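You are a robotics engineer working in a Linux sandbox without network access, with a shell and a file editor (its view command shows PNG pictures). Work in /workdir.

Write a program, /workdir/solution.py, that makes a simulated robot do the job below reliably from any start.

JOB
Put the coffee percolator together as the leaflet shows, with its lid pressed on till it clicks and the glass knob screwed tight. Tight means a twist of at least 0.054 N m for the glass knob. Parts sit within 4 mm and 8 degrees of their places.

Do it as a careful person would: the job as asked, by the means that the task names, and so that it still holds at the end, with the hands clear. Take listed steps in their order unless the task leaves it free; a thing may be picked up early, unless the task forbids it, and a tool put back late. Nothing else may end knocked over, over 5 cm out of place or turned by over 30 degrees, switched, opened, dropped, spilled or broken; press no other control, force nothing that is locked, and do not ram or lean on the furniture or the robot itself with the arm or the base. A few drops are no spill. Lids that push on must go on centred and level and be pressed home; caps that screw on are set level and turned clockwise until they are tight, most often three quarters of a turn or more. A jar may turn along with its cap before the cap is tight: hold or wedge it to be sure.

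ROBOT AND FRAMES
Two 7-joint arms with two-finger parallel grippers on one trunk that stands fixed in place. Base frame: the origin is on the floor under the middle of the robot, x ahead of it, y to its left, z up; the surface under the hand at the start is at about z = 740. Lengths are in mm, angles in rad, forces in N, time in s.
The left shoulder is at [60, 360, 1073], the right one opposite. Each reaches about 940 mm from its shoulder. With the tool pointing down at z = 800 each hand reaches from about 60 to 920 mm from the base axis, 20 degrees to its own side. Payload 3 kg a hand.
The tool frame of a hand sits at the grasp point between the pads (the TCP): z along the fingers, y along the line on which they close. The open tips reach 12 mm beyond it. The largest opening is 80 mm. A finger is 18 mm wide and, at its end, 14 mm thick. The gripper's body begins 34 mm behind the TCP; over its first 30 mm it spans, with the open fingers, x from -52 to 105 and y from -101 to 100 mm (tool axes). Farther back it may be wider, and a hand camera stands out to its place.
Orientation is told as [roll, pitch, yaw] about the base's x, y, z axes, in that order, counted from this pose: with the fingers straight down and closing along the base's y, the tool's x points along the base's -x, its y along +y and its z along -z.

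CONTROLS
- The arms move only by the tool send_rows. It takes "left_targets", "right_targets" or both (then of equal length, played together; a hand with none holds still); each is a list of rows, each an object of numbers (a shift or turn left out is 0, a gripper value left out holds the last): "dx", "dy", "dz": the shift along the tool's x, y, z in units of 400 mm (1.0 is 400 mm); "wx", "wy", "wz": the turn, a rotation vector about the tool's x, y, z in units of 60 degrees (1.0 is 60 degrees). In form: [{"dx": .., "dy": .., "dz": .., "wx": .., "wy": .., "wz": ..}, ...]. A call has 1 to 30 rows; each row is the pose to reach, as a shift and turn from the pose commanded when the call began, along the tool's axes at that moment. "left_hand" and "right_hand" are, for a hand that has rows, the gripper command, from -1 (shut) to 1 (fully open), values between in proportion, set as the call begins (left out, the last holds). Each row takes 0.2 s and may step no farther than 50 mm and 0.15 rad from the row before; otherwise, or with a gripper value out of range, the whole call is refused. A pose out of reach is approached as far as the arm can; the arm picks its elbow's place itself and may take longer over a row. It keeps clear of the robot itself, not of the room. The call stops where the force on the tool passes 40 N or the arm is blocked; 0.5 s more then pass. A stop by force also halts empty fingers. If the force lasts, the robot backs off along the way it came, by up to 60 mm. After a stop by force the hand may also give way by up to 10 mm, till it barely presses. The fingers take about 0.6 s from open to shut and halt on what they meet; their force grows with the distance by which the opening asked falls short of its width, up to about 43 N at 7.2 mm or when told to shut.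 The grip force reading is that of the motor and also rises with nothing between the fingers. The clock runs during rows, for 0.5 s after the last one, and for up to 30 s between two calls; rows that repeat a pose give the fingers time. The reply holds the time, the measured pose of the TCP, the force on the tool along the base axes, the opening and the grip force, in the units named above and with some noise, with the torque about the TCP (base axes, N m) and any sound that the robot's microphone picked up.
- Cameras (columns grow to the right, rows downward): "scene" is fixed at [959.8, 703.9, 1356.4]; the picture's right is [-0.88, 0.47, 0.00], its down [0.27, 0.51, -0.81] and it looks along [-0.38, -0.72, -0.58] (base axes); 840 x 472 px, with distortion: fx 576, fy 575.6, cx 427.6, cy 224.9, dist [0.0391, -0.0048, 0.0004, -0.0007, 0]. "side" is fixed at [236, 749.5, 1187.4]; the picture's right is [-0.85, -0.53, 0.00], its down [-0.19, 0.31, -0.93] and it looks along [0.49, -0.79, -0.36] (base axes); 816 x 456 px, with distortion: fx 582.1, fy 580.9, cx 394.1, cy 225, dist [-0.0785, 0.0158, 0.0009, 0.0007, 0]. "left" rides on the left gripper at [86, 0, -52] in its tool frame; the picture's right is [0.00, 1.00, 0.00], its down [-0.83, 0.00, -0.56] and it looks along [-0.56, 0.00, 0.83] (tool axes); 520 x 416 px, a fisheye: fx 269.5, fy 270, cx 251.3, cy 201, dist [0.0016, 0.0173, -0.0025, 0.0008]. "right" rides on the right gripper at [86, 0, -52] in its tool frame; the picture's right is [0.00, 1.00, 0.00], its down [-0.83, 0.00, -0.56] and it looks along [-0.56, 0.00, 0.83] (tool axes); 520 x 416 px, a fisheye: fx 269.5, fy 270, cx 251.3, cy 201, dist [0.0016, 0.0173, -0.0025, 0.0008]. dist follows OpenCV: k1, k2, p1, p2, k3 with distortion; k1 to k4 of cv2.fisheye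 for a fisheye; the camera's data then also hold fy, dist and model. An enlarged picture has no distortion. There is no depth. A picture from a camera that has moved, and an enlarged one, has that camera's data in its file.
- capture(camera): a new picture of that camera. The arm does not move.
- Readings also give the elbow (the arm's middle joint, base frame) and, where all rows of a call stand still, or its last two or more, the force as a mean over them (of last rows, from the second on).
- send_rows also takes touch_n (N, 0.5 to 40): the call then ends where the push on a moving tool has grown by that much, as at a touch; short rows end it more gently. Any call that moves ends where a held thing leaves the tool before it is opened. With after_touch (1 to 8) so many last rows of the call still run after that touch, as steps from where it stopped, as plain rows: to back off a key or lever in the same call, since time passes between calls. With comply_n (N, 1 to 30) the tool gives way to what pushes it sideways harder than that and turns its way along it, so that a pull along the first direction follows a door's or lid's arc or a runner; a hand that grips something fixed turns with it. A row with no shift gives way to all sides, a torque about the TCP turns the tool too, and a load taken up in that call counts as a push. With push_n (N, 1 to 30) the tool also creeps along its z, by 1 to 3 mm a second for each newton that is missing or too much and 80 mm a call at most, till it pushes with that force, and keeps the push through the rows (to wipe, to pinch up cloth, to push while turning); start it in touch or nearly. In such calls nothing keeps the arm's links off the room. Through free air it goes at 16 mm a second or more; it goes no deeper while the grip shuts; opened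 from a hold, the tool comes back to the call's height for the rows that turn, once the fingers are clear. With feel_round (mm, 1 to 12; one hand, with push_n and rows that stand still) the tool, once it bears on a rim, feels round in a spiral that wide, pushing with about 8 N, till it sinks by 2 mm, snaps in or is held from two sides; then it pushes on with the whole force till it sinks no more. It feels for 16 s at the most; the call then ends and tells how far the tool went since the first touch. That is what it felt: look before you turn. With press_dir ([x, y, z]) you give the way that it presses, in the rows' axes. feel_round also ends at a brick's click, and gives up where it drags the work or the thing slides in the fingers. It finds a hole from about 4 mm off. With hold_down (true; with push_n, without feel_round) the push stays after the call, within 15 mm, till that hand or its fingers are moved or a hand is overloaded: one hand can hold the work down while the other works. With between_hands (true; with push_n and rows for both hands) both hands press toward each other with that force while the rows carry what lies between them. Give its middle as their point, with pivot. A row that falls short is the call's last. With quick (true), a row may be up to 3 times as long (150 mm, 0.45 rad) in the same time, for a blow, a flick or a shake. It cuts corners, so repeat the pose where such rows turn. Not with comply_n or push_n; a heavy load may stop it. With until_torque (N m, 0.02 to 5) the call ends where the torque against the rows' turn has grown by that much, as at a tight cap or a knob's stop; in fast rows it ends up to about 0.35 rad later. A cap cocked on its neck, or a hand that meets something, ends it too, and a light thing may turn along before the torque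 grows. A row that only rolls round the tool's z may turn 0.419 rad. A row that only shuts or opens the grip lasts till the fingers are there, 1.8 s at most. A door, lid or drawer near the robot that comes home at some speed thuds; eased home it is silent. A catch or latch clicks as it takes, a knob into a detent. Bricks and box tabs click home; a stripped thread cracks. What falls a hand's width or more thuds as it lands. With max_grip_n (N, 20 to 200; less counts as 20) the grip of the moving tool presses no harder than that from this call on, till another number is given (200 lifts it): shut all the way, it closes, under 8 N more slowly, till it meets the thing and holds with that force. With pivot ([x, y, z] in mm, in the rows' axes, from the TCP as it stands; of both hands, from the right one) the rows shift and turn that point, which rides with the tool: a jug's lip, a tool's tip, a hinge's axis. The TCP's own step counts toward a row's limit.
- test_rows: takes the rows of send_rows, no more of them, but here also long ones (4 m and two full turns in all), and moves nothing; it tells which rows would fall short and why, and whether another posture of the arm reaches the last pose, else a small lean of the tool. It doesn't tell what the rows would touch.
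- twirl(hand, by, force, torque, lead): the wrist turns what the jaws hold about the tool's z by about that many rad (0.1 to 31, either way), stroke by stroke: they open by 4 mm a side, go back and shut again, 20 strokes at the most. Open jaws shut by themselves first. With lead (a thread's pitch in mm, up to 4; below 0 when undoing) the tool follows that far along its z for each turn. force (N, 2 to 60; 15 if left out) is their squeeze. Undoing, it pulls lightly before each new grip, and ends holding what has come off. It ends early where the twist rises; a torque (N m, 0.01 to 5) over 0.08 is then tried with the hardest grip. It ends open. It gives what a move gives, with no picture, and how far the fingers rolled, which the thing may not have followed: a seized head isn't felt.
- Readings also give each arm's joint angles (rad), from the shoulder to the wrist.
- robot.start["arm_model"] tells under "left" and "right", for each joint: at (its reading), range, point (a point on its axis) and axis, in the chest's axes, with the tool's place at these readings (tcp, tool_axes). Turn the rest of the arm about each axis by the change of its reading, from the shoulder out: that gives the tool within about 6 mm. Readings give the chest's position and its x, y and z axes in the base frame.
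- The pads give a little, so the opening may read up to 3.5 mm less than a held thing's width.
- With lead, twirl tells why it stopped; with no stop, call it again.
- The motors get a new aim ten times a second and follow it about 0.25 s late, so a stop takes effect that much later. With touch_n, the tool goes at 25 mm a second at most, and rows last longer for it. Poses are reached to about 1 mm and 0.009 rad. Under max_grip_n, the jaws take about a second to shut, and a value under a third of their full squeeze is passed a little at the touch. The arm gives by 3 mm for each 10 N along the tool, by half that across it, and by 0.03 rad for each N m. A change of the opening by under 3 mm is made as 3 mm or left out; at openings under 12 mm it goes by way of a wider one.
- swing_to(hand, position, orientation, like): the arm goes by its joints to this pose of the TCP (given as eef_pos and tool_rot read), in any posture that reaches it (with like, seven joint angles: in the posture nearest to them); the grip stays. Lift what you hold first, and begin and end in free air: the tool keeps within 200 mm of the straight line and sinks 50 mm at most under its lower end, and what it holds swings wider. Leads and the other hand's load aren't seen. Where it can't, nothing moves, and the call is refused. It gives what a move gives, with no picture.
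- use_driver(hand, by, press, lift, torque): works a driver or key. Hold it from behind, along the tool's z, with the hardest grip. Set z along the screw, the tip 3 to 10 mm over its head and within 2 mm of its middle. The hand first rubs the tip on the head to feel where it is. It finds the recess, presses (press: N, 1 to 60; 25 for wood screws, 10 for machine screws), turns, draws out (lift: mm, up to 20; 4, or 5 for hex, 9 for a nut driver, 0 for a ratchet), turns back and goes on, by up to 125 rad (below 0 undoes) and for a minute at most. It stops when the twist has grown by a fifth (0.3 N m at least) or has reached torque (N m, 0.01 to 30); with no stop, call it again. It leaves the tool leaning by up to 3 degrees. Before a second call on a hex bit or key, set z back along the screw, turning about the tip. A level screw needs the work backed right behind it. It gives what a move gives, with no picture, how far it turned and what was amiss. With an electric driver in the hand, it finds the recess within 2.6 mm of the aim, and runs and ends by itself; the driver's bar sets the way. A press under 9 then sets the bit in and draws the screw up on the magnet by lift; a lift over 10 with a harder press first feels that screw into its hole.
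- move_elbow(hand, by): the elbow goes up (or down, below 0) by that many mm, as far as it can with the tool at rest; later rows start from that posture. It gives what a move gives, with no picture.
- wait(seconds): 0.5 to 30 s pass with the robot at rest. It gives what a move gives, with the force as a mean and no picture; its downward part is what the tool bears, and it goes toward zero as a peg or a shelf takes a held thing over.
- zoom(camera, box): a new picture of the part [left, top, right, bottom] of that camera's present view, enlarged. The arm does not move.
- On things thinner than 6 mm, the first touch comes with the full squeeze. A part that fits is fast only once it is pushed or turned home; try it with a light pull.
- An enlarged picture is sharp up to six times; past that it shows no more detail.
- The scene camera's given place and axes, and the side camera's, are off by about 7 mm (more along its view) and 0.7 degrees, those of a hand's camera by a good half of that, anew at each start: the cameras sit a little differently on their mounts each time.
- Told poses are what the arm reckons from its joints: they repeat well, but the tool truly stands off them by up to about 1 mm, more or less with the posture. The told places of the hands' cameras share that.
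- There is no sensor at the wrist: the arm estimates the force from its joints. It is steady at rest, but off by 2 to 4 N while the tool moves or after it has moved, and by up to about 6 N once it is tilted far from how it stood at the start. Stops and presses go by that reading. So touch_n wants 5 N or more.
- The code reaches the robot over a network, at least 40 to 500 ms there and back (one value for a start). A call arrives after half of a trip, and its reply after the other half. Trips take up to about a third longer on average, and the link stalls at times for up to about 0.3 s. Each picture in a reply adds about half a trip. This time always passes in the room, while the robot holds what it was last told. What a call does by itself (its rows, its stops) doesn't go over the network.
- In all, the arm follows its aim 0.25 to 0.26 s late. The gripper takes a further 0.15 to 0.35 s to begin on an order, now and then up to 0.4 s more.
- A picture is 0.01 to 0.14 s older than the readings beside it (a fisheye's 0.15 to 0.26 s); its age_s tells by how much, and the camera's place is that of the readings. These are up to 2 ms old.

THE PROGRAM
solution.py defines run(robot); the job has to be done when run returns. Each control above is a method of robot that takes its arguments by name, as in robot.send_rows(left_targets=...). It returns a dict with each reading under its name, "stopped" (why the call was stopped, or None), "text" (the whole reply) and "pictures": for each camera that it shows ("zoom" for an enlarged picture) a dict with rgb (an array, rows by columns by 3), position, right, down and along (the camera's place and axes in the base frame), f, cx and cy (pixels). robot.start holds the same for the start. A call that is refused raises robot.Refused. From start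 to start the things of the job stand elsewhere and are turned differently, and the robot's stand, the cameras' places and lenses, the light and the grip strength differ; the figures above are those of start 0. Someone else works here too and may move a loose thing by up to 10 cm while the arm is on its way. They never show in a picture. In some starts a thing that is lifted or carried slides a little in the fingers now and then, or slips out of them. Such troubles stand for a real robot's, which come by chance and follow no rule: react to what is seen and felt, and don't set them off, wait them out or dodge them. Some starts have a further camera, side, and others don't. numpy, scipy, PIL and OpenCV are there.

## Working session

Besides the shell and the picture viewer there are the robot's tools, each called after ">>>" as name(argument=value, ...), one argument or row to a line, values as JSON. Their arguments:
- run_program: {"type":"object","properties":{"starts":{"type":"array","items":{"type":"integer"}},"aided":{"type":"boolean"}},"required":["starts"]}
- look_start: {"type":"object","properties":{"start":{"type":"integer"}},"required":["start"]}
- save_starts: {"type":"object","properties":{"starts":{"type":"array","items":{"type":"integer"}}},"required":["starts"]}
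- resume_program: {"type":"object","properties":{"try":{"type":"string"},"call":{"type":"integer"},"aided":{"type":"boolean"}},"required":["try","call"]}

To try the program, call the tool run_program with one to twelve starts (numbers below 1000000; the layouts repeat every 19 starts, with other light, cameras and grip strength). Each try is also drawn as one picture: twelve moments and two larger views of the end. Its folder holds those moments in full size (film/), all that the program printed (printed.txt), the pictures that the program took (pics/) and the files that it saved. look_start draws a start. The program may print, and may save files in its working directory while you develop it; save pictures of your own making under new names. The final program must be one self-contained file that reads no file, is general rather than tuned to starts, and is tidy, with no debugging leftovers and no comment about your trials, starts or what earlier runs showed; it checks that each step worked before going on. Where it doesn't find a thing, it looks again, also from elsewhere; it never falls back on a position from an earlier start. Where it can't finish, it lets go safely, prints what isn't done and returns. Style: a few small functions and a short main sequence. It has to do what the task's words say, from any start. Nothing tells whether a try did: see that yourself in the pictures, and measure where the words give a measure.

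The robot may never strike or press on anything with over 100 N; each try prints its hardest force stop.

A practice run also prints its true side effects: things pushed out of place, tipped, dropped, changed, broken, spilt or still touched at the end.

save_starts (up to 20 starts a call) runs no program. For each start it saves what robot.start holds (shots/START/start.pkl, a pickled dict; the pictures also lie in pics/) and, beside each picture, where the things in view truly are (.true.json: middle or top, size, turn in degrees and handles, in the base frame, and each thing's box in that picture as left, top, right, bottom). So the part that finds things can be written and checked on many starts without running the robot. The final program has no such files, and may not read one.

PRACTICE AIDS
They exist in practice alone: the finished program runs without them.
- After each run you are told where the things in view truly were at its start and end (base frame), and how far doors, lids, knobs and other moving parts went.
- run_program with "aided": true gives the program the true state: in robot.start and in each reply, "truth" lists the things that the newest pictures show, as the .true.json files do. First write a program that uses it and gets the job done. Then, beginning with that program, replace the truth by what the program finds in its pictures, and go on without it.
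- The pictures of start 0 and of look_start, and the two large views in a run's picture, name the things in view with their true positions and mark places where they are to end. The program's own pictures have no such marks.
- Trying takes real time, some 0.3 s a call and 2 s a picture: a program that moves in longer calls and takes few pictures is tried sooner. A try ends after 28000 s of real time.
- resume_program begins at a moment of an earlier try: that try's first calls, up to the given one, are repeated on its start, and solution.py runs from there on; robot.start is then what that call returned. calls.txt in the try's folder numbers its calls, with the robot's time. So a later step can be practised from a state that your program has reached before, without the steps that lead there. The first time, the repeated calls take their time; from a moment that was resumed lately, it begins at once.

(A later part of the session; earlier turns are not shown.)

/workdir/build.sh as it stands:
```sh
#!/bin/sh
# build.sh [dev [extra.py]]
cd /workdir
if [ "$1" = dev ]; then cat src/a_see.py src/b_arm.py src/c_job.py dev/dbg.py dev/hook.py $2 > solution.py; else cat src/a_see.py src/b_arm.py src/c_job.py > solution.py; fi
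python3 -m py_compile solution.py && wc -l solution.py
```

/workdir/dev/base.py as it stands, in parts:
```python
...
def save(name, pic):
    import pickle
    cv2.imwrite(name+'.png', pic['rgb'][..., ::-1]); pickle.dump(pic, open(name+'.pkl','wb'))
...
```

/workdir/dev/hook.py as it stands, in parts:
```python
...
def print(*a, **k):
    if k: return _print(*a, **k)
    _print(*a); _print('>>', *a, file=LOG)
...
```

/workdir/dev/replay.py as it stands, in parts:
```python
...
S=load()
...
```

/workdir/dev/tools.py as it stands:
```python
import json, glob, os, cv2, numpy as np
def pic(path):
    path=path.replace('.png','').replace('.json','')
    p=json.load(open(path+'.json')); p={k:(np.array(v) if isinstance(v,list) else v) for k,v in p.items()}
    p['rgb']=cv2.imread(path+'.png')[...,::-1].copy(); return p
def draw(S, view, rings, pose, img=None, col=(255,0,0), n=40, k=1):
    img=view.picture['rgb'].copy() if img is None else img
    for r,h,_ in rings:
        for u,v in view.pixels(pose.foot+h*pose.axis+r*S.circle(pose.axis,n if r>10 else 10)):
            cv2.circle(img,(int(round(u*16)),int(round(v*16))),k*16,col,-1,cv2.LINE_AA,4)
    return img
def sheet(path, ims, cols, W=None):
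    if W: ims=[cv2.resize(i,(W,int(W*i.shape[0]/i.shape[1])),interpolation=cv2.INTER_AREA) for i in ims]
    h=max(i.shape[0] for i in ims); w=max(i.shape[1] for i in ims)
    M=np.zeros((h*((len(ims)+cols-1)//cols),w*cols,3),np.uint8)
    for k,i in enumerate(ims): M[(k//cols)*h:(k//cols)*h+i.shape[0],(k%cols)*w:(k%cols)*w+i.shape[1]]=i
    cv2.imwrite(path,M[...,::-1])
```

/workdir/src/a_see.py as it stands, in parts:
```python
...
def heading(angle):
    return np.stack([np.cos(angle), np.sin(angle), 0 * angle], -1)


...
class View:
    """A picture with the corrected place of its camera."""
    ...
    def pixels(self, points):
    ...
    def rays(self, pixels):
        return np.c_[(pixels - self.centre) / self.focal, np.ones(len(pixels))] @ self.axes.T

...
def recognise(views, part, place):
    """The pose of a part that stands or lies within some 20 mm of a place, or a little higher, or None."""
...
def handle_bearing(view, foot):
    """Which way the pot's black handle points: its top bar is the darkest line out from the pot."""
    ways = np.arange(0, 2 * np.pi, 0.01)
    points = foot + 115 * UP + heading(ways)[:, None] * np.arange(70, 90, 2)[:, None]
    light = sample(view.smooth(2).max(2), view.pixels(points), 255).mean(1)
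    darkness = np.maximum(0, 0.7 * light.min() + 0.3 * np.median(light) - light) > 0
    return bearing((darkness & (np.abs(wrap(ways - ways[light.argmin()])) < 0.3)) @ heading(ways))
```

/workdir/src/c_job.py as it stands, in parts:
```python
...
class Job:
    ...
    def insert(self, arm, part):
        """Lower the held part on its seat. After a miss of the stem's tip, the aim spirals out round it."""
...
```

```bash
cd /workdir && ./build.sh && md5sum solution.py && for s in 135 136 137 138; do echo == $s; grep -E "OFFS|>>" runs/030_start$s/calls.log | grep -v calibrate | cut -c1-230; done
```

```text
835 solution.py
74738907b8d526331b27c036a79c3022  solution.py
== 135
  OFFS insert [769.2  28.3] [769.4  26.2 740. ] {}
  OFFS find_handle [769.2  28.3] [768.1  28.4 740. ] {}
  OFFS insert [764.2  30.3] [764.6  28.6 740. ] {}
  OFFS check [764.2  30.3] [764.6  29.2 740. ] {'stem': ([-0.2, -1.3], 0)}
>> Done: put in the pump stem
  OFFS insert [764.2  30.3] [764.3  28.9 740. ] {'stem': ([-0.2, -1.3], 0)}
  OFFS check [764.2  30.3] [764.8  29.3 740. ] {'stem': ([-0.2, -1.3], 0), 'basket': ([-0.2, -1.3], 0)}
>> Done: put in the basket
  OFFS find_handle [764.2  30.3] [764.3  29.  740. ] {'stem': ([-0.2, -1.3], 0), 'basket': ([-0.2, -1.3], 0)}
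  OFFS insert [750.2  22.1] [749.5  22.4 740. ] {'stem': ([-0.2, -1.1], 0), 'basket': ([-0.2, -1.1], 0)}
  OFFS check [750.2  22.1] [749.2  22.3 740. ] {'stem': ([-0.2, -1.1], 0), 'basket': ([-0.2, -0.1], 0), 'plate': ([-0.2, -0.1], 0)}
>> Done: put in the spreader plate
  OFFS insert [750.2  22.1] [749.6  23.2 740. ] {'stem': ([-0.2, -1.1], 0), 'basket': ([-0.2, -0.1], 0), 'plate': ([-0.2, -0.1], 0)}
>> Done: put in the lid
  OFFS insert [750.2  22.1] [750.2  22.3 740. ] {'stem': ([0.8, -1.1], 0), 'basket': ([-0.2, -0.1], 0), 'plate': ([-0.2, -0.1], 0), 'lid': ([-0.2, -0.1], 0)}
  OFFS find_handle [750.2  20.1] [750.5  19.1 740. ] {'stem': ([0.8, -0.1], 0), 'basket': ([-0.2, -0.1], 0), 'plate': ([0.8, -1.1], 0), 'lid': ([-0.2, -0.1], 0)}
  OFFS find_handle [751.2  19.9] [752.3  19.  740. ] {'stem': ([0.8, 0.1], 0), 'basket': ([0.8, -0.9], 0), 'plate': ([0.8, -0.9], 0), 'lid': ([-0.2, 0.1], 0)}
  OFFS find_handle [754.2  20.6] [754.3  19.2 740. ] {'stem': ([0.8, -0.6], 0), 'basket': ([-0.2, -0.6], 0), 'plate': ([0.8, -0.6], 0), 'lid': ([-0.2, -0.6], 0)}
  OFFS find_handle [757.2  20.2] [757.1  19.1 740. ] {'stem': ([0.8, -0.2], 0), 'basket': ([-0.2, -1.2], 0), 'plate': ([0.8, -1.2], 0), 'lid': ([-0.2, -0.2], 0)}
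  OFFS find_handle [758.1  19.1] [757.9  18.2 740. ] {'stem': ([0.9, -0.1], 0), 'basket': ([-0.1, -0.1], 0), 'plate': ([0.9, -0.1], 0), 'lid': ([-0.1, 0.9], 0)}
  OFFS find_handle [758.1  19.1] [758.7  18.  740. ] {'stem': ([0.9, -0.1], 0), 'basket': ([0.9, -1.1], 0), 'plate': ([0.9, -1.1], 0), 'lid': ([-0.1, -0.1], 0)}
  OFFS find_handle [759.1  18. ] [759.7  17.7 740. ] {'stem': ([0.9, 0.0], 0), 'basket': ([0.9, -1.0], 0), 'plate': ([0.9, -1.0], 0), 'lid': ([-0.1, 0.0], 0)}
  OFFS find_handle [760.1  18.9] [760.8  17.4 740. ] {'stem': ([0.9, -0.9], 0), 'basket': ([0.9, -1.9], 0), 'plate': ([0.9, -1.9], 0), 'lid': ([-0.1, 0.1], 0)}
  OFFS find_handle [761.6  16.1] [761.8  15.  740. ] {'stem': ([0.4, -0.1], 0), 'basket': ([-0.6, -1.1], 0), 'plate': ([0.4, -1.1], 0), 'lid': ([-0.6, -0.1], 0)}
  OFFS knob_height [761.6  16.1] [761.7  14.8 740. ] {'stem': ([0.4, -0.1], 0), 'basket': ([-0.6, -1.1], 0), 'plate': ([0.4, -1.1], 0), 'lid': ([-0.6, -0.1], 0)}
>> top 0.1
>> Done: screw on the glass knob
>> real time 1630 cpu 47
== 136
>> Trying again: the pump stem is no longer where it was
  OFFS insert [635.5 138.6] [637.8 137.1 740. ] {}
  OFFS check [636.5 138.6] [637.2 138.2 740. ] {'stem': ([1.5, -1.6], 0)}
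>> Done: put in the pump stem
>> Trying again: the basket slipped out of the fingers
  OFFS insert [636.5 138.6] [637.7 137.6 740. ] {'stem': ([1.5, -1.6], 0)}
  OFFS check [636.5 138.6] [637.1 138.1 740. ] {'stem': ([1.5, -1.6], 0), 'basket': ([1.5, -1.6], 0)}
>> Done: put in the basket
  OFFS insert [636.5 138.6] [636.9 137.9 740. ] {'stem': ([1.5, -1.6], 0), 'basket': ([1.5, -1.6], 0)}
  OFFS check [636.5 138.6] [637.  137.6 740. ] {'stem': ([-0.5, -0.6], 0), 'basket': ([-0.5, -0.6], 0), 'plate': ([-1.5, -0.6], 0)}
>> Done: put in the spreader plate
>> Trying again: the lid slipped out of the fingers
  OFFS insert [636.5 138.6] [636.5 137.4 740. ] {'stem': ([-0.5, -0.6], 0), 'basket': ([-0.5, -0.6], 0), 'plate': ([-1.5, -0.6], 0)}
>> Done: put in the lid
  OFFS insert [636.6 138.5] [636.6 137.8 740. ] {'stem': ([-0.6, -0.5], 0), 'basket': ([-0.6, 0.5], 0), 'plate': ([-0.6, -0.5], 0), 'lid': ([-0.6, -0.5], 0)}
  OFFS find_handle [635.5 137.6] [636.2 137.4 740. ] {'stem': ([-0.5, 0.4], 0), 'basket': ([-0.5, -0.6], 0), 'plate': ([-0.5, -0.6], 0), 'lid': ([-0.5, 0.4], 0)}
  OFFS find_handle [636.6 137.5] [637.1 137.3 740. ] {'stem': ([-0.6, -0.5], 0), 'basket': ([-1.6, -0.5], 0), 'plate': ([-0.6, -0.5], 0), 'lid': ([-0.6, -0.5], 0)}
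  OFFS find_handle [637.6 137.5] [638.2 137.2 740. ] {'stem': ([-0.6, -0.5], 0), 'basket': ([-0.6, -0.5], 0), 'plate': ([-0.6, -0.5], 0), 'lid': ([-0.6, -0.5], 0)}
  OFFS find_handle [637.7 137.4] [638.3 137.1 740. ] {'stem': ([0.3, -0.4], 0), 'basket': ([-0.7, -0.4], 0), 'plate': ([-0.7, -0.4], 0), 'lid': ([0.3, -0.4], 0)}
  OFFS find_handle [638.7 136.4] [639.7 136.7 740. ] {'stem': ([0.3, 0.6], 0), 'basket': ([-0.7, -0.4], 0), 'plate': ([-0.7, -0.4], 0), 'lid': ([0.3, 0.6], 0)}
  OFFS find_handle [638.7 136.4] [640.1 136.6 740. ] {'stem': ([0.3, 0.6], 0), 'basket': ([-0.7, -0.4], 0), 'plate': ([-0.7, -0.4], 0), 'lid': ([0.3, 0.6], 0)}
  OFFS find_handle [638.8 136.3] [640.2 136.7 740. ] {'stem': ([0.2, 0.7], 0), 'basket': ([-0.8, -0.3], 0), 'plate': ([0.2, -0.3], 0), 'lid': ([0.2, 0.7], 0)}
  OFFS find_handle [640.2 136.6] [640.9 136.3 740. ] {'stem': ([-0.2, -0.6], 0), 'basket': ([-1.2, -0.6], 0), 'plate': ([-1.2, -0.6], 0), 'lid': ([-0.2, -0.6], 0)}
  OFFS find_handle [641.  134.9] [641.5 135.  740. ] {'stem': ([-1.0, 0.1], 0), 'basket': ([-1.0, 0.1], 0), 'plate': ([-1.0, -0.9], 0), 'lid': ([0.0, 0.1], 0)}
  OFFS find_handle [642.2 134.7] [643.7 134.6 740. ] {'stem': ([-0.2, -0.7], 0), 'basket': ([-0.2, 0.3], 0), 'plate': ([-0.2, -0.7], 0), 'lid': ([0.8, -0.7], 0)}
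  OFFS find_handle [643.  134.1] [644.4 134.3 740. ] {'stem': ([0.0, -0.1], 0), 'basket': ([0.0, 0.9], 0), 'plate': ([0.0, -0.1], 0), 'lid': ([0.0, -0.1], 0)}
  OFFS knob_height [643.  134.1] [644.2 134.2 740. ] {'stem': ([0.0, -0.1], 0), 'basket': ([0.0, 0.9], 0), 'plate': ([0.0, -0.1], 0), 'lid': ([0.0, -0.1], 0)}
>> top -0.4
>> Done: screw on the glass knob
>> real time 1592 cpu 31
== 137
  OFFS insert [685.1 108.1] [687.1 107.9 740. ] {}
  OFFS check [685.1 108.1] [686.1 107.7 740. ] {'stem': ([-0.1, -0.1], 0)}
>> Done: put in the pump stem
  OFFS insert [685.1 108.1] [686.8 107.6 740. ] {'stem': ([-0.1, -0.1], 0)}
  OFFS check [685.1 108.1] [685.  108.4 740. ] {'stem': ([0.9, -0.1], 0), 'basket': ([0.9, -0.1], 0)}
>> Done: put in the basket
  OFFS insert [685.1 108.1] [685.  107.8 740. ] {'stem': ([0.9, -0.1], 0), 'basket': ([0.9, -0.1], 0)}
  OFFS check [685.1 108.1] [685.2 107.6 740. ] {'stem': ([-0.1, -0.1], 0), 'basket': ([-0.1, -0.1], 0), 'plate': ([-0.1, -0.1], 0)}
>> Done: put in the spreader plate
  OFFS insert [685.1 108.1] [685.1 107.6 740. ] {'stem': ([-0.1, -0.1], 0), 'basket': ([-0.1, -0.1], 0), 'plate': ([-0.1, -0.1], 0)}
>> Done: put in the lid
>> Trying again: the glass knob slipped out of the fingers
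  OFFS knob_height [685.2 108.2] [686.4 107.3 740. ] {'stem': ([-0.2, -0.2], 0), 'basket': ([-0.2, -0.2], 0), 'plate': ([-0.2, -0.2], 0), 'lid': ([-0.2, -0.2], 0)}
>> top -7.9
>> Trying again: the glass knob slipped out of the fingers
  OFFS knob_height [685.2 108.2] [686.4 107.4 740. ] {'stem': ([-0.2, -0.2], 0), 'basket': ([-0.2, -0.2], 0), 'plate': ([-0.2, -0.2], 0), 'lid': ([-0.2, -0.2], 0)}
>> top -8.2
>> Trying again: the glass knob slipped out of the fingers
  OFFS knob_height [685.2 108.2] [686.7 107.3 740. ] {'stem': ([-0.2, -0.2], 0), 'basket': ([-0.2, -0.2], 0), 'plate': ([-0.2, -0.2], 0), 'lid': ([-0.2, -0.2], 0)}
>> top -7.5
>> Trying again: the glass knob lay awkwardly and had to be moved
  OFFS knob_height [685.2 108.2] [686.6 107.5 740. ] {'stem': ([-0.2, -0.2], 0), 'basket': ([-0.2, -0.2], 0), 'plate': ([-0.2, -0.2], 0), 'lid': ([-0.2, -0.2], 0)}
>> top -5.3
  OFFS insert [685.2 108.2] [685.3 107.7 740. ] {'stem': ([-0.2, -0.2], 0), 'basket': ([-0.2, -0.2], 0), 'plate': ([-0.2, -0.2], 0), 'lid': ([-0.2, -0.2], 0)}
  OFFS find_handle [686.1 112.1] [687.5 111.3 740. ] {'stem': ([-0.1, -1.1], 0), 'basket': ([-0.1, -1.1], 0), 'plate': ([-0.1, -1.1], 0), 'lid': ([-0.1, -0.1], 0)}
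  OFFS find_handle [687.1 112.1] [688.6 110.6 740. ] {'stem': ([-0.1, -1.1], 0), 'basket': ([-0.1, -1.1], 0), 'plate': ([-0.1, -1.1], 0), 'lid': ([-0.1, -0.1], 0)}
  OFFS find_handle [688.1 111.1] [689.1 110.1 740. ] {'stem': ([-0.1, -1.1], 0), 'basket': ([-0.1, -1.1], 0), 'plate': ([-0.1, -1.1], 0), 'lid': ([-0.1, -0.1], 0)}
  OFFS find_handle [689.1 110.1] [690.2 109.7 740. ] {'stem': ([-1.1, -0.1], 0), 'basket': ([-0.1, -1.1], 0), 'plate': ([-0.1, -1.1], 0), 'lid': ([-0.1, 0.9], 0)}
  OFFS find_handle [690.  110.1] [690.8 109.6 740. ] {'stem': ([-1.0, -1.1], 0), 'basket': ([0.0, -1.1], 0), 'plate': ([0.0, -1.1], 0), 'lid': ([0.0, -0.1], 0)}
  OFFS find_handle [690.  110.1] [691.3 109.2 740. ] {'stem': ([0.0, -1.1], 0), 'basket': ([0.0, -2.1], 0), 'plate': ([0.0, -2.1], 0), 'lid': ([0.0, -0.1], 0)}
  OFFS find_handle [692.4 107.9] [694.2 107.2 740. ] {'stem': ([0.6, -0.9], 0), 'basket': ([0.6, -1.9], 0), 'plate': ([0.6, -1.9], 0), 'lid': ([0.6, 0.1], 0)}
  OFFS find_handle [694.8 105.8] [696.3 104.5 740. ] {'stem': ([0.2, -1.8], 0), 'basket': ([0.2, -1.8], 0), 'plate': ([0.2, -1.8], 0), 'lid': ([0.2, -0.8], 0)}
  OFFS find_handle [696.9 102.9] [698.2 102.3 740. ] {'stem': ([-0.9, -0.9], 0), 'basket': ([-0.9, -0.9], 0), 'plate': ([-0.9, -1.9], 0), 'lid': ([0.1, 0.1], 0)}
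  OFFS knob_height [696.9 102.9] [698.1 102.6 740. ] {'stem': ([-0.9, -0.9], 0), 'basket': ([-0.9, -0.9], 0), 'plate': ([-0.9, -1.9], 0), 'lid': ([0.1, 0.1], 0)}
>> top 1.2
>> Done: screw on the glass knob
>> real time 1778 cpu 35
== 138
  OFFS insert [645.8  19.4] [645.9  16.9 740. ] {}
  OFFS check [645.8  19.4] [645.7  17.9 740. ] {'stem': ([0.2, -2.4], 0)}
>> Done: put in the pump stem
  OFFS insert [645.8  19.4] [645.9  17.4 740. ] {'stem': ([0.2, -2.4], 0)}
  OFFS check [645.8  19.4] [645.7  17.6 740. ] {'stem': ([0.2, -1.4], 0), 'basket': ([0.2, -1.4], 0)}
>> Done: put in the basket
>> Trying again: the spreader plate slipped out of the fingers
  OFFS insert [645.8  19.4] [645.8  17.3 740. ] {'stem': ([0.2, -1.4], 0), 'basket': ([0.2, -1.4], 0)}
  OFFS check [645.8  19.4] [645.2  18.2 740. ] {'stem': ([0.2, -1.4], 0), 'basket': ([0.2, -1.4], 0), 'plate': ([0.2, -1.4], 0)}
>> Done: put in the spreader plate
  OFFS insert [645.8  19.4] [645.9  17.9 740. ] {'stem': ([0.2, -1.4], 0), 'basket': ([0.2, -1.4], 0), 'plate': ([0.2, -1.4], 0)}
>> Done: put in the lid
  OFFS insert [645.8  19.4] [645.8  18.1 740. ] {'stem': ([0.2, -1.4], 0), 'basket': ([0.2, -1.4], 0), 'plate': ([0.2, -1.4], 0), 'lid': ([0.2, -0.4], 0)}
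  OFFS find_handle [644.8  17.4] [645.3  16.6 740. ] {'stem': ([0.2, -0.4], 0), 'basket': ([0.2, -0.4], 0), 'plate': ([0.2, -0.4], 0), 'lid': ([0.2, 0.6], 0)}
  OFFS find_handle [645.8  17.5] [647.   16.3 740. ] {'stem': ([1.2, -1.5], 0), 'basket': ([1.2, -1.5], 0), 'plate': ([1.2, -1.5], 0), 'lid': ([1.2, 0.5], 0)}
  OFFS find_handle [646.8  16.5] [647.4  15.8 740. ] {'stem': ([0.2, -0.5], 0), 'basket': ([0.2, -0.5], 0), 'plate': ([0.2, -0.5], 0), 'lid': ([1.2, 0.5], 0)}
  OFFS find_handle [647.8  16.8] [648.7  15.4 740. ] {'stem': ([1.2, -0.8], 0), 'basket': ([1.2, -1.8], 0), 'plate': ([0.2, -0.8], 0), 'lid': ([1.2, 0.2], 0)}
  OFFS find_handle [647.8  15.6] [649.1  14.7 740. ] {'stem': ([1.2, -0.6], 0), 'basket': ([1.2, -0.6], 0), 'plate': ([1.2, -0.6], 0), 'lid': ([1.2, 0.4], 0)}
  OFFS find_handle [648.8  14.8] [649.8  14.3 740. ] {'stem': ([1.2, -0.8], 0), 'basket': ([1.2, -0.8], 0), 'plate': ([1.2, -0.8], 0), 'lid': ([1.2, 1.2], 0)}
  OFFS find_handle [650.9  14. ] [651.2  13.  740. ] {'stem': ([0.1, -1.0], 0), 'basket': ([0.1, -1.0], 0), 'plate': ([0.1, -1.0], 0), 'lid': ([0.1, 1.0], 0)}
  OFFS find_handle [652.   11.7] [652.6  11.1 740. ] {'stem': ([-0.0, -0.7], 0), 'basket': ([-0.0, -0.7], 0), 'plate': ([-0.0, -0.7], 0), 'lid': ([1.0, 1.3], 0)}
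  OFFS find_handle [652.8   9.7] [653.9   8.3 740. ] {'stem': ([0.2, -1.7], 0), 'basket': ([0.2, -1.7], 0), 'plate': ([0.2, -1.7], 0), 'lid': ([1.2, 0.3], 0)}
  OFFS knob_height [652.8   9.7] [654.    8.2 740. ] {'stem': ([0.2, -1.7], 0), 'basket': ([0.2, -1.7], 0), 'plate': ([0.2, -1.7], 0), 'lid': ([1.2, 0.3], 0)}
>> top -0.2
>> Done: screw on the glass knob
>> real time 1397 cpu 25
```

>>> run_program(
  starts=[143,144,145,146],
  aided=false,
)

```text
start 143: the program ran to its end; ended at 650 s after 385 calls; force stops 0; side effects: none; picture: runs/031_start143/film.png
truly, at the start (base frame, mm): percolator pot middle [677.0, 61.0, 807.0], turned 62.0 degrees; pump stem middle [586.0, 342.0, 810.0], turned -87.0 degrees; coffee basket middle [710.0, 349.0, 767.0], turned -87.0 degrees; spreader plate middle [582.0, -185.0, 751.0], turned -92.0 degrees; percolator lid middle [711.0, -223.0, 760.0], turned -92.0 degrees; glass knob middle [569.0, -298.0, 761.0], turned -62.0 degrees; lid tray middle [649.0, -222.0, 745.0], turned -92.0 degrees; pump tray middle [648.0, 346.0, 745.0], turned -87.0 degrees
truly, at the end (base frame, mm): percolator pot middle [681.0, 48.0, 807.0], turned 58.0 degrees; pump stem middle [677.0, 41.0, 810.0], turned -90.0 degrees; coffee basket middle [676.0, 41.0, 829.0], turned -93.0 degrees; spreader plate middle [677.0, 42.0, 859.0], turned -94.0 degrees; percolator lid middle [677.0, 42.0, 883.0], turned -95.0 degrees; glass knob middle [677.0, 42.0, 908.0], turned -57.0 degrees; pump tray middle [648.0, 346.0, 745.0], turned -87.0 degrees
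Done: calibrate the left camera
Done: calibrate the right camera
Done: put in the pump stem
Done: put in the basket
Trying again: the spreader plate slipped out of the fingers
Done: put in the spreader plate
Done: put in the lid
Trying again: the glass knob is no longer where it was
Done: screw on the glass knob

start 144: the program ran to its end; ended at 919 s after 448 calls; force stops 0; side effects: none; picture: runs/031_start144/film.png
truly, at the start (base frame, mm): percolator pot middle [755.0, 26.0, 807.0], turned -137.0 degrees; pump stem middle [683.0, 284.0, 810.0], turned -81.0 degrees; coffee basket middle [805.0, 304.0, 767.0], turned -81.0 degrees; spreader plate middle [677.0, -240.0, 751.0], turned -90.0 degrees; percolator lid middle [807.0, -275.0, 760.0], turned -90.0 degrees; glass knob middle [596.0, -331.0, 758.0], turned 82.0 degrees; lid tray middle [745.0, -275.0, 745.0], turned -90.0 degrees; pump tray middle [744.0, 294.0, 745.0], turned -81.0 degrees
truly, at the end (base frame, mm): percolator pot middle [757.0, 18.0, 807.0], turned -163.0 degrees; pump stem middle [764.0, 20.0, 810.0], turned -103.0 degrees; coffee basket middle [764.0, 19.0, 829.0], turned -116.0 degrees; spreader plate middle [764.0, 19.0, 859.0], turned -117.0 degrees; percolator lid middle [764.0, 20.0, 883.0], turned -117.0 degrees; glass knob middle [764.0, 20.0, 908.0], turned 131.0 degrees
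Done: calibrate the left camera
Done: calibrate the right camera
Done: put in the pump stem
Trying again: the basket is no longer where it was
Done: put in the basket
Done: put in the spreader plate
Done: put in the lid
Trying again: the right hand met something on its way
Trying again: the glass knob slipped out of the fingers
Done: screw on the glass knob

start 145: the program ran to its end; ended at 617 s after 406 calls; force stops 0; side effects: none; picture: runs/031_start145/film.png
truly, at the start (base frame, mm): percolator pot middle [671.0, 142.0, 807.0], turned -147.0 degrees; pump stem middle [583.0, 440.0, 810.0], turned -91.0 degrees; coffee basket middle [707.0, 437.0, 767.0], turned -91.0 degrees; spreader plate middle [586.0, -102.0, 751.0], turned -92.0 degrees; percolator lid middle [715.0, -140.0, 760.0], turned -92.0 degrees; glass knob middle [616.0, -184.0, 761.0], turned 136.0 degrees; pump tray middle [645.0, 439.0, 745.0], turned -91.0 degrees
truly, at the end (base frame, mm): percolator pot middle [670.0, 134.0, 807.0], turned 174.0 degrees; pump stem middle [676.0, 133.0, 810.0], turned -130.0 degrees; coffee basket middle [676.0, 132.0, 829.0], turned -131.0 degrees; spreader plate middle [676.0, 132.0, 859.0], turned -132.0 degrees; percolator lid middle [678.0, 133.0, 883.0], turned -131.0 degrees; glass knob middle [678.0, 133.0, 908.0], turned 98.0 degrees; pump tray middle [645.0, 439.0, 745.0], turned -91.0 degrees
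Done: calibrate the left camera
Done: calibrate the right camera
Done: put in the pump stem
Done: put in the basket
Done: put in the spreader plate
Done: put in the lid
Done: screw on the glass knob

start 146: the program ran to its end; ended at 705 s after 438 calls; force stops 0; side effects: none; picture: runs/031_start146/film.png
truly, at the start (base frame, mm): percolator pot middle [602.0, 58.0, 807.0], turned 3.0 degrees; pump stem middle [584.0, 337.0, 810.0], turned -106.0 degrees; coffee basket middle [703.0, 302.0, 767.0], turned -106.0 degrees; spreader plate middle [582.0, -187.0, 751.0], turned -86.0 degrees; percolator lid middle [714.0, -213.0, 760.0], turned -86.0 degrees; glass knob middle [537.0, -287.0, 761.0], turned -14.0 degrees; lid tray middle [652.0, -218.0, 745.0], turned -86.0 degrees; pump tray middle [644.0, 320.0, 745.0], turned -106.0 degrees
truly, at the end (base frame, mm): percolator pot middle [609.0, 54.0, 807.0], turned -21.0 degrees; pump stem middle [603.0, 56.0, 810.0], turned -128.0 degrees; coffee basket middle [603.0, 55.0, 829.0], turned -128.0 degrees; spreader plate middle [603.0, 55.0, 859.0], turned -112.0 degrees; percolator lid middle [602.0, 57.0, 883.0], turned -113.0 degrees; glass knob middle [602.0, 57.0, 908.0], turned -120.0 degrees; pump tray middle [644.0, 320.0, 745.0], turned -106.0 degrees
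Done: calibrate the left camera
Done: calibrate the right camera
Done: put in the pump stem
Done: put in the basket
Trying again: the spreader plate slipped out of the fingers
Done: put in the spreader plate
Done: put in the lid
Done: screw on the glass knob
```

```bash
cd /workdir && cat > dev/t_hb.py <<'EOF'
import sys; sys.path.insert(0,'/workdir/dev')
from replay import *
from PIL import Image, ImageDraw
run=sys.argv[1]; n=int(sys.argv[2])
Z=sorted(glob.glob(f'/workdir/runs/{run}/pics/*_zoom.png'),key=lambda p:int(os.path.basename(p).split('_')[0]))[-n:]
tiles=[]
for p in Z:
    v=S.View(pic(p),np.zeros(6))
    ray=v.rays(np.array([np.array(v.picture['rgb'].shape[1::-1])/2]))[0]
    place=v.origin+ray*(888-v.origin[2])/ray[2]; place[2]=740
    pot=S.recognise([v],S.CLOSED_POT,place)
    im=Image.open(p).convert('RGB'); d=ImageDraw.Draw(im)
    if pot:
        h=S.handle_bearing(v,pot.foot)
        print(os.path.basename(p),pot.foot.round(1),round(np.degrees(h),1))
        q=v.pixels(pot.foot+115*S.UP+S.heading(np.array(h))*np.array([[70],[88]]))
        d.line(q.ravel().tolist(),fill='red',width=2)
    else: print(os.path.basename(p),None)
    im=im.resize((400,400)); ImageDraw.Draw(im).text((4,4),os.path.basename(p),fill='yellow'); tiles.append(im)
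W=Image.new('RGB',(1600,400*((len(tiles)+3)//4)))
for i,t in enumerate(tiles): W.paste(t,(400*(i%4),400*(i//4)))
W.save('/tmp/hb.png')
EOF
python3 dev/t_hb.py 031_start143 12; tail -75 runs/031_start143/calls.txt | grep -v send_rows; wc -l runs/031_start143/calls.txt
```

```text
297_zoom.png None
301_zoom.png None
310_zoom.png None
329_zoom.png [672.9  49.4 744.5] 85.3
347_zoom.png [673.6  48.3 744.9] 86.5
360_zoom.png [673.7  47.9 744.8] 86.3
372_zoom.png [674.4  47.2 744.8] 85.9
385_zoom.png [674.9  46.4 744.8] 86.7
398_zoom.png [674.6  45.5 744.6] 85.8
411_zoom.png [675.7  44.  744.6] 76.5
424_zoom.png [676.9  42.4 744.7] 59.3
427_zoom.png [677.3  42.4 744.7] 59.2
316 536.3 s zoom
328 558.2 s zoom
340 578.6 s zoom
352 597.4 s zoom
365 617.6 s zoom
377 636.4 s zoom
380 638.9 s zoom
385 runs/031_start143/calls.txt
```

View /tmp/hb.png

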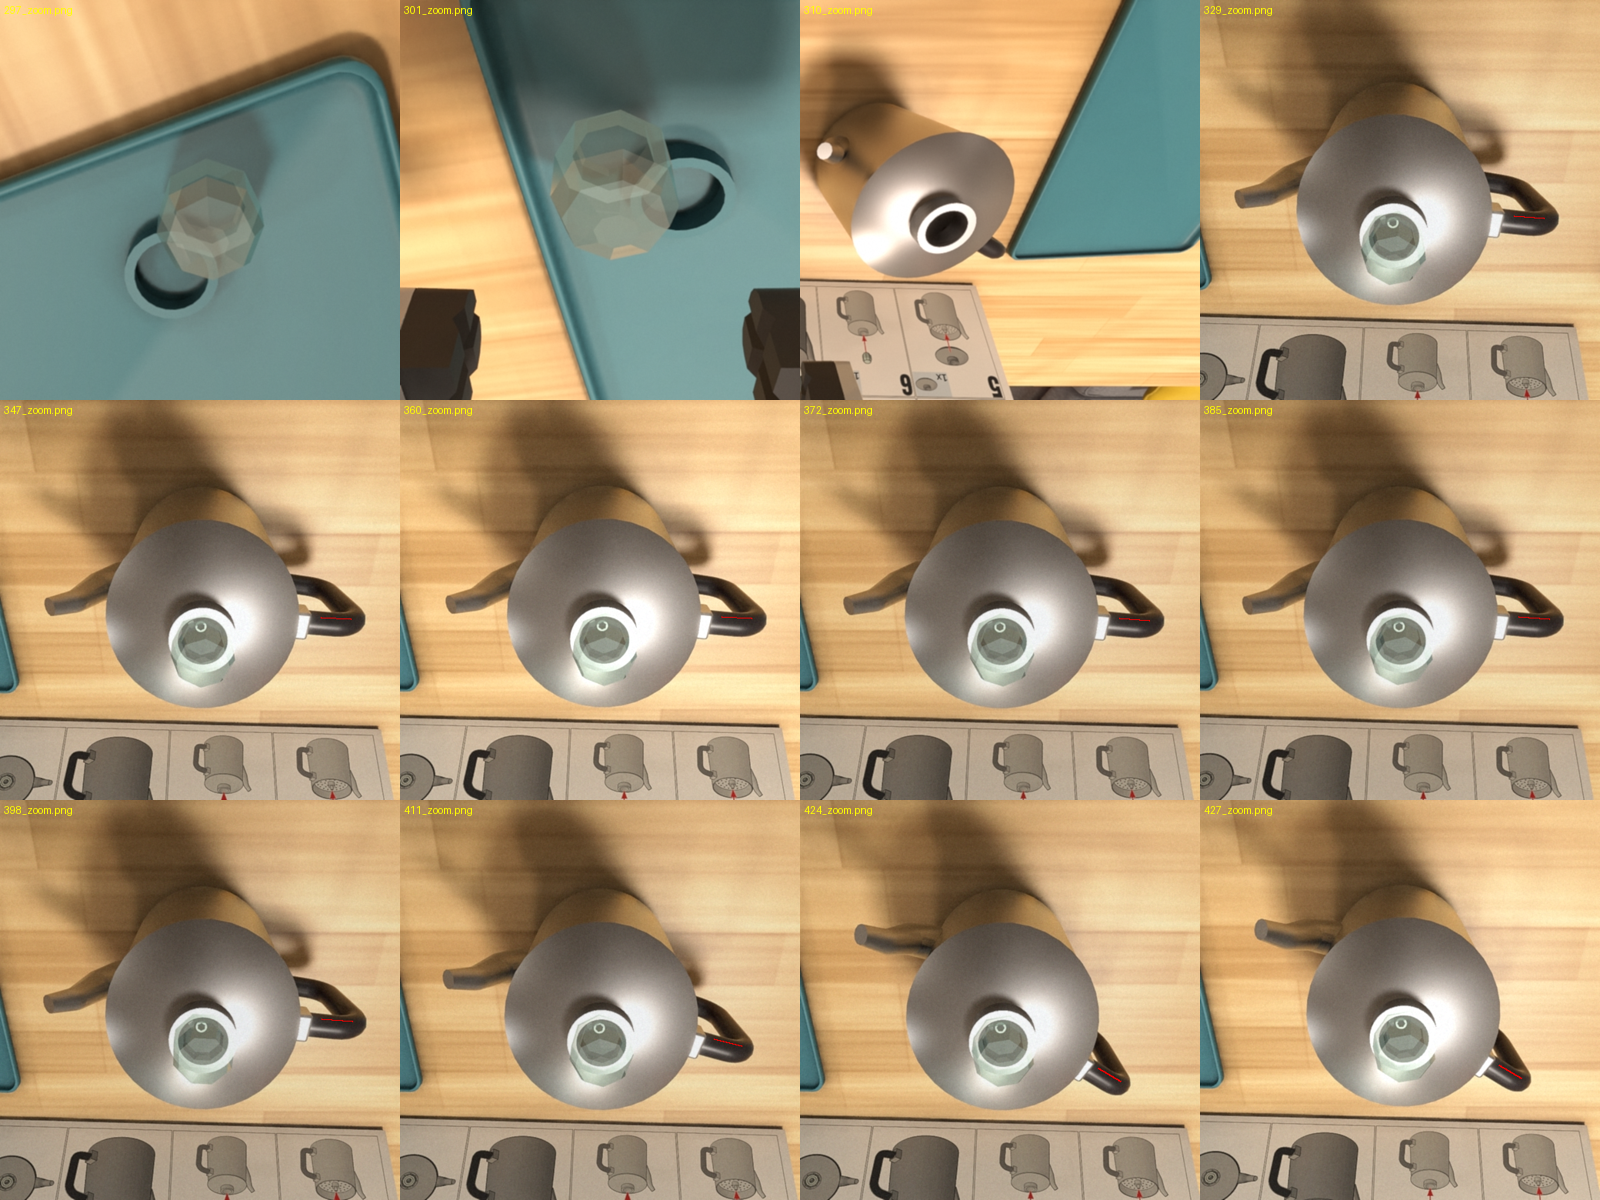

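View /workdir/runs/031_start144/film.png

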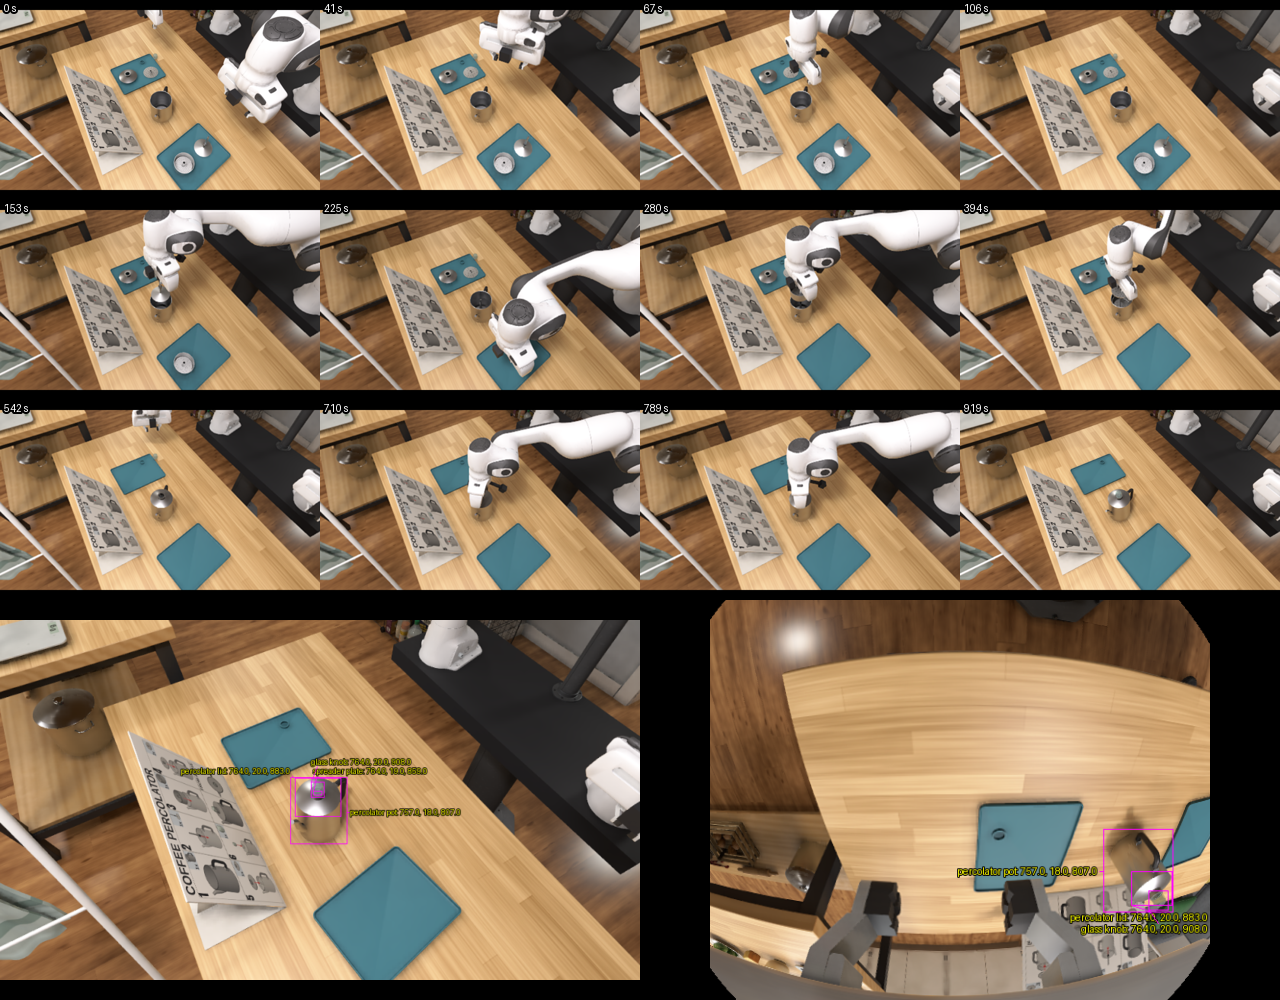

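```bash
cd /workdir && cat > /tmp/m.py <<'EOF'
import glob,os,sys
from PIL import Image, ImageDraw
def sheet(run,lo,hi,out):
    Z=[p for p in sorted(glob.glob(f'/workdir/runs/{run}/pics/*_zoom.png')) if lo<=int(os.path.basename(p)[:3])<=hi]
    W=Image.new('RGB',(1600,267*((len(Z)+5)//6)))
    for i,p in enumerate(Z):
        im=Image.open(p).convert('RGB').resize((266,266)); ImageDraw.Draw(im).text((4,4),os.path.basename(p)[:3],fill='yellow'); W.paste(im,(267*(i%6),267*(i//6)))
    W.save(out)
sheet('031_start143',140,330,'/tmp/a143.png'); sheet('031_start144',270,400,'/tmp/a144.png')
EOF
python3 /tmp/m.py; sed -n 235,335p runs/031_start144/calls.txt | tr '\n' ';'
```

```text
235 466.0 s send_rows;236 467.5 s send_rows;237 468.9 s send_rows;238 470.3 s send_rows;239 471.7 s send_rows;240 474.5 s send_rows;241 477.3 s send_rows;242 479.4 s send_rows;243 482.0 s send_rows;244 484.4 s send_rows;245 485.6 s send_rows;246 486.1 s zoom;247 488.8 s send_rows;248 490.0 s send_rows;249 490.5 s zoom;250 493.3 s send_rows;251 495.8 s send_rows;252 497.2 s send_rows;253 498.7 s send_rows;254 500.3 s send_rows;255 502.2 s send_rows;256 505.1 s send_rows;257 507.9 s send_rows;258 511.5 s send_rows;259 513.5 s send_rows;260 515.2 s send_rows;261 516.9 s send_rows;262 521.5 s send_rows;263 523.0 s send_rows;264 525.6 s send_rows;265 526.9 s send_rows;266 527.4 s capture;267 530.1 s send_rows;268 532.7 s send_rows;269 534.0 s send_rows;270 534.6 s capture;271 537.2 s send_rows;272 538.4 s send_rows;273 538.9 s zoom;274 542.4 s send_rows;275 543.6 s send_rows;276 544.1 s zoom;277 548.4 s send_rows;278 555.6 s send_rows;279 557.0 s send_rows;280 557.5 s zoom;281 559.4 s send_rows;282 562.1 s send_rows;283 564.8 s send_rows;284 566.9 s send_rows;285 568.9 s send_rows;286 571.6 s send_rows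;287 573.6 s send_rows;288 575.8 s send_rows;289 579.6 s send_rows;290 584.0 s send_rows;291 585.2 s send_rows;292 585.8 s zoom;293 588.1 s send_rows;294 590.4 s send_rows;295 592.0 s send_rows;296 596.4 s send_rows;297 599.0 s send_rows;298 600.3 s send_rows;299 600.8 s zoom;300 604.3 s send_rows;301 605.5 s send_rows;302 606.0 s zoom;303 612.9 s send_rows;304 621.3 s send_rows;305 622.5 s send_rows;306 623.0 s zoom;307 624.9 s send_rows;308 626.3 s send_rows;309 627.7 s send_rows;310 630.6 s send_rows;311 633.2 s send_rows;312 635.2 s send_rows;313 638.1 s send_rows;314 643.2 s send_rows;315 645.8 s send_rows;316 647.0 s send_rows;317 647.5 s zoom;318 653.0 s send_rows;319 654.7 s send_rows;320 656.9 s send_rows;321 661.9 s send_rows;322 663.4 s send_rows;323 664.9 s send_rows;324 666.8 s send_rows;325 669.4 s send_rows;326 671.4 s send_rows;327 673.4 s send_rows;328 678.5 s send_rows;329 680.1 s send_rows;330 683.9 s send_rows;331 685.3 s send_rows;332 689.5 s send_rows;333 690.7 s send_rows;334 691.2 s zoom;335 694.1 s send_rows;
```

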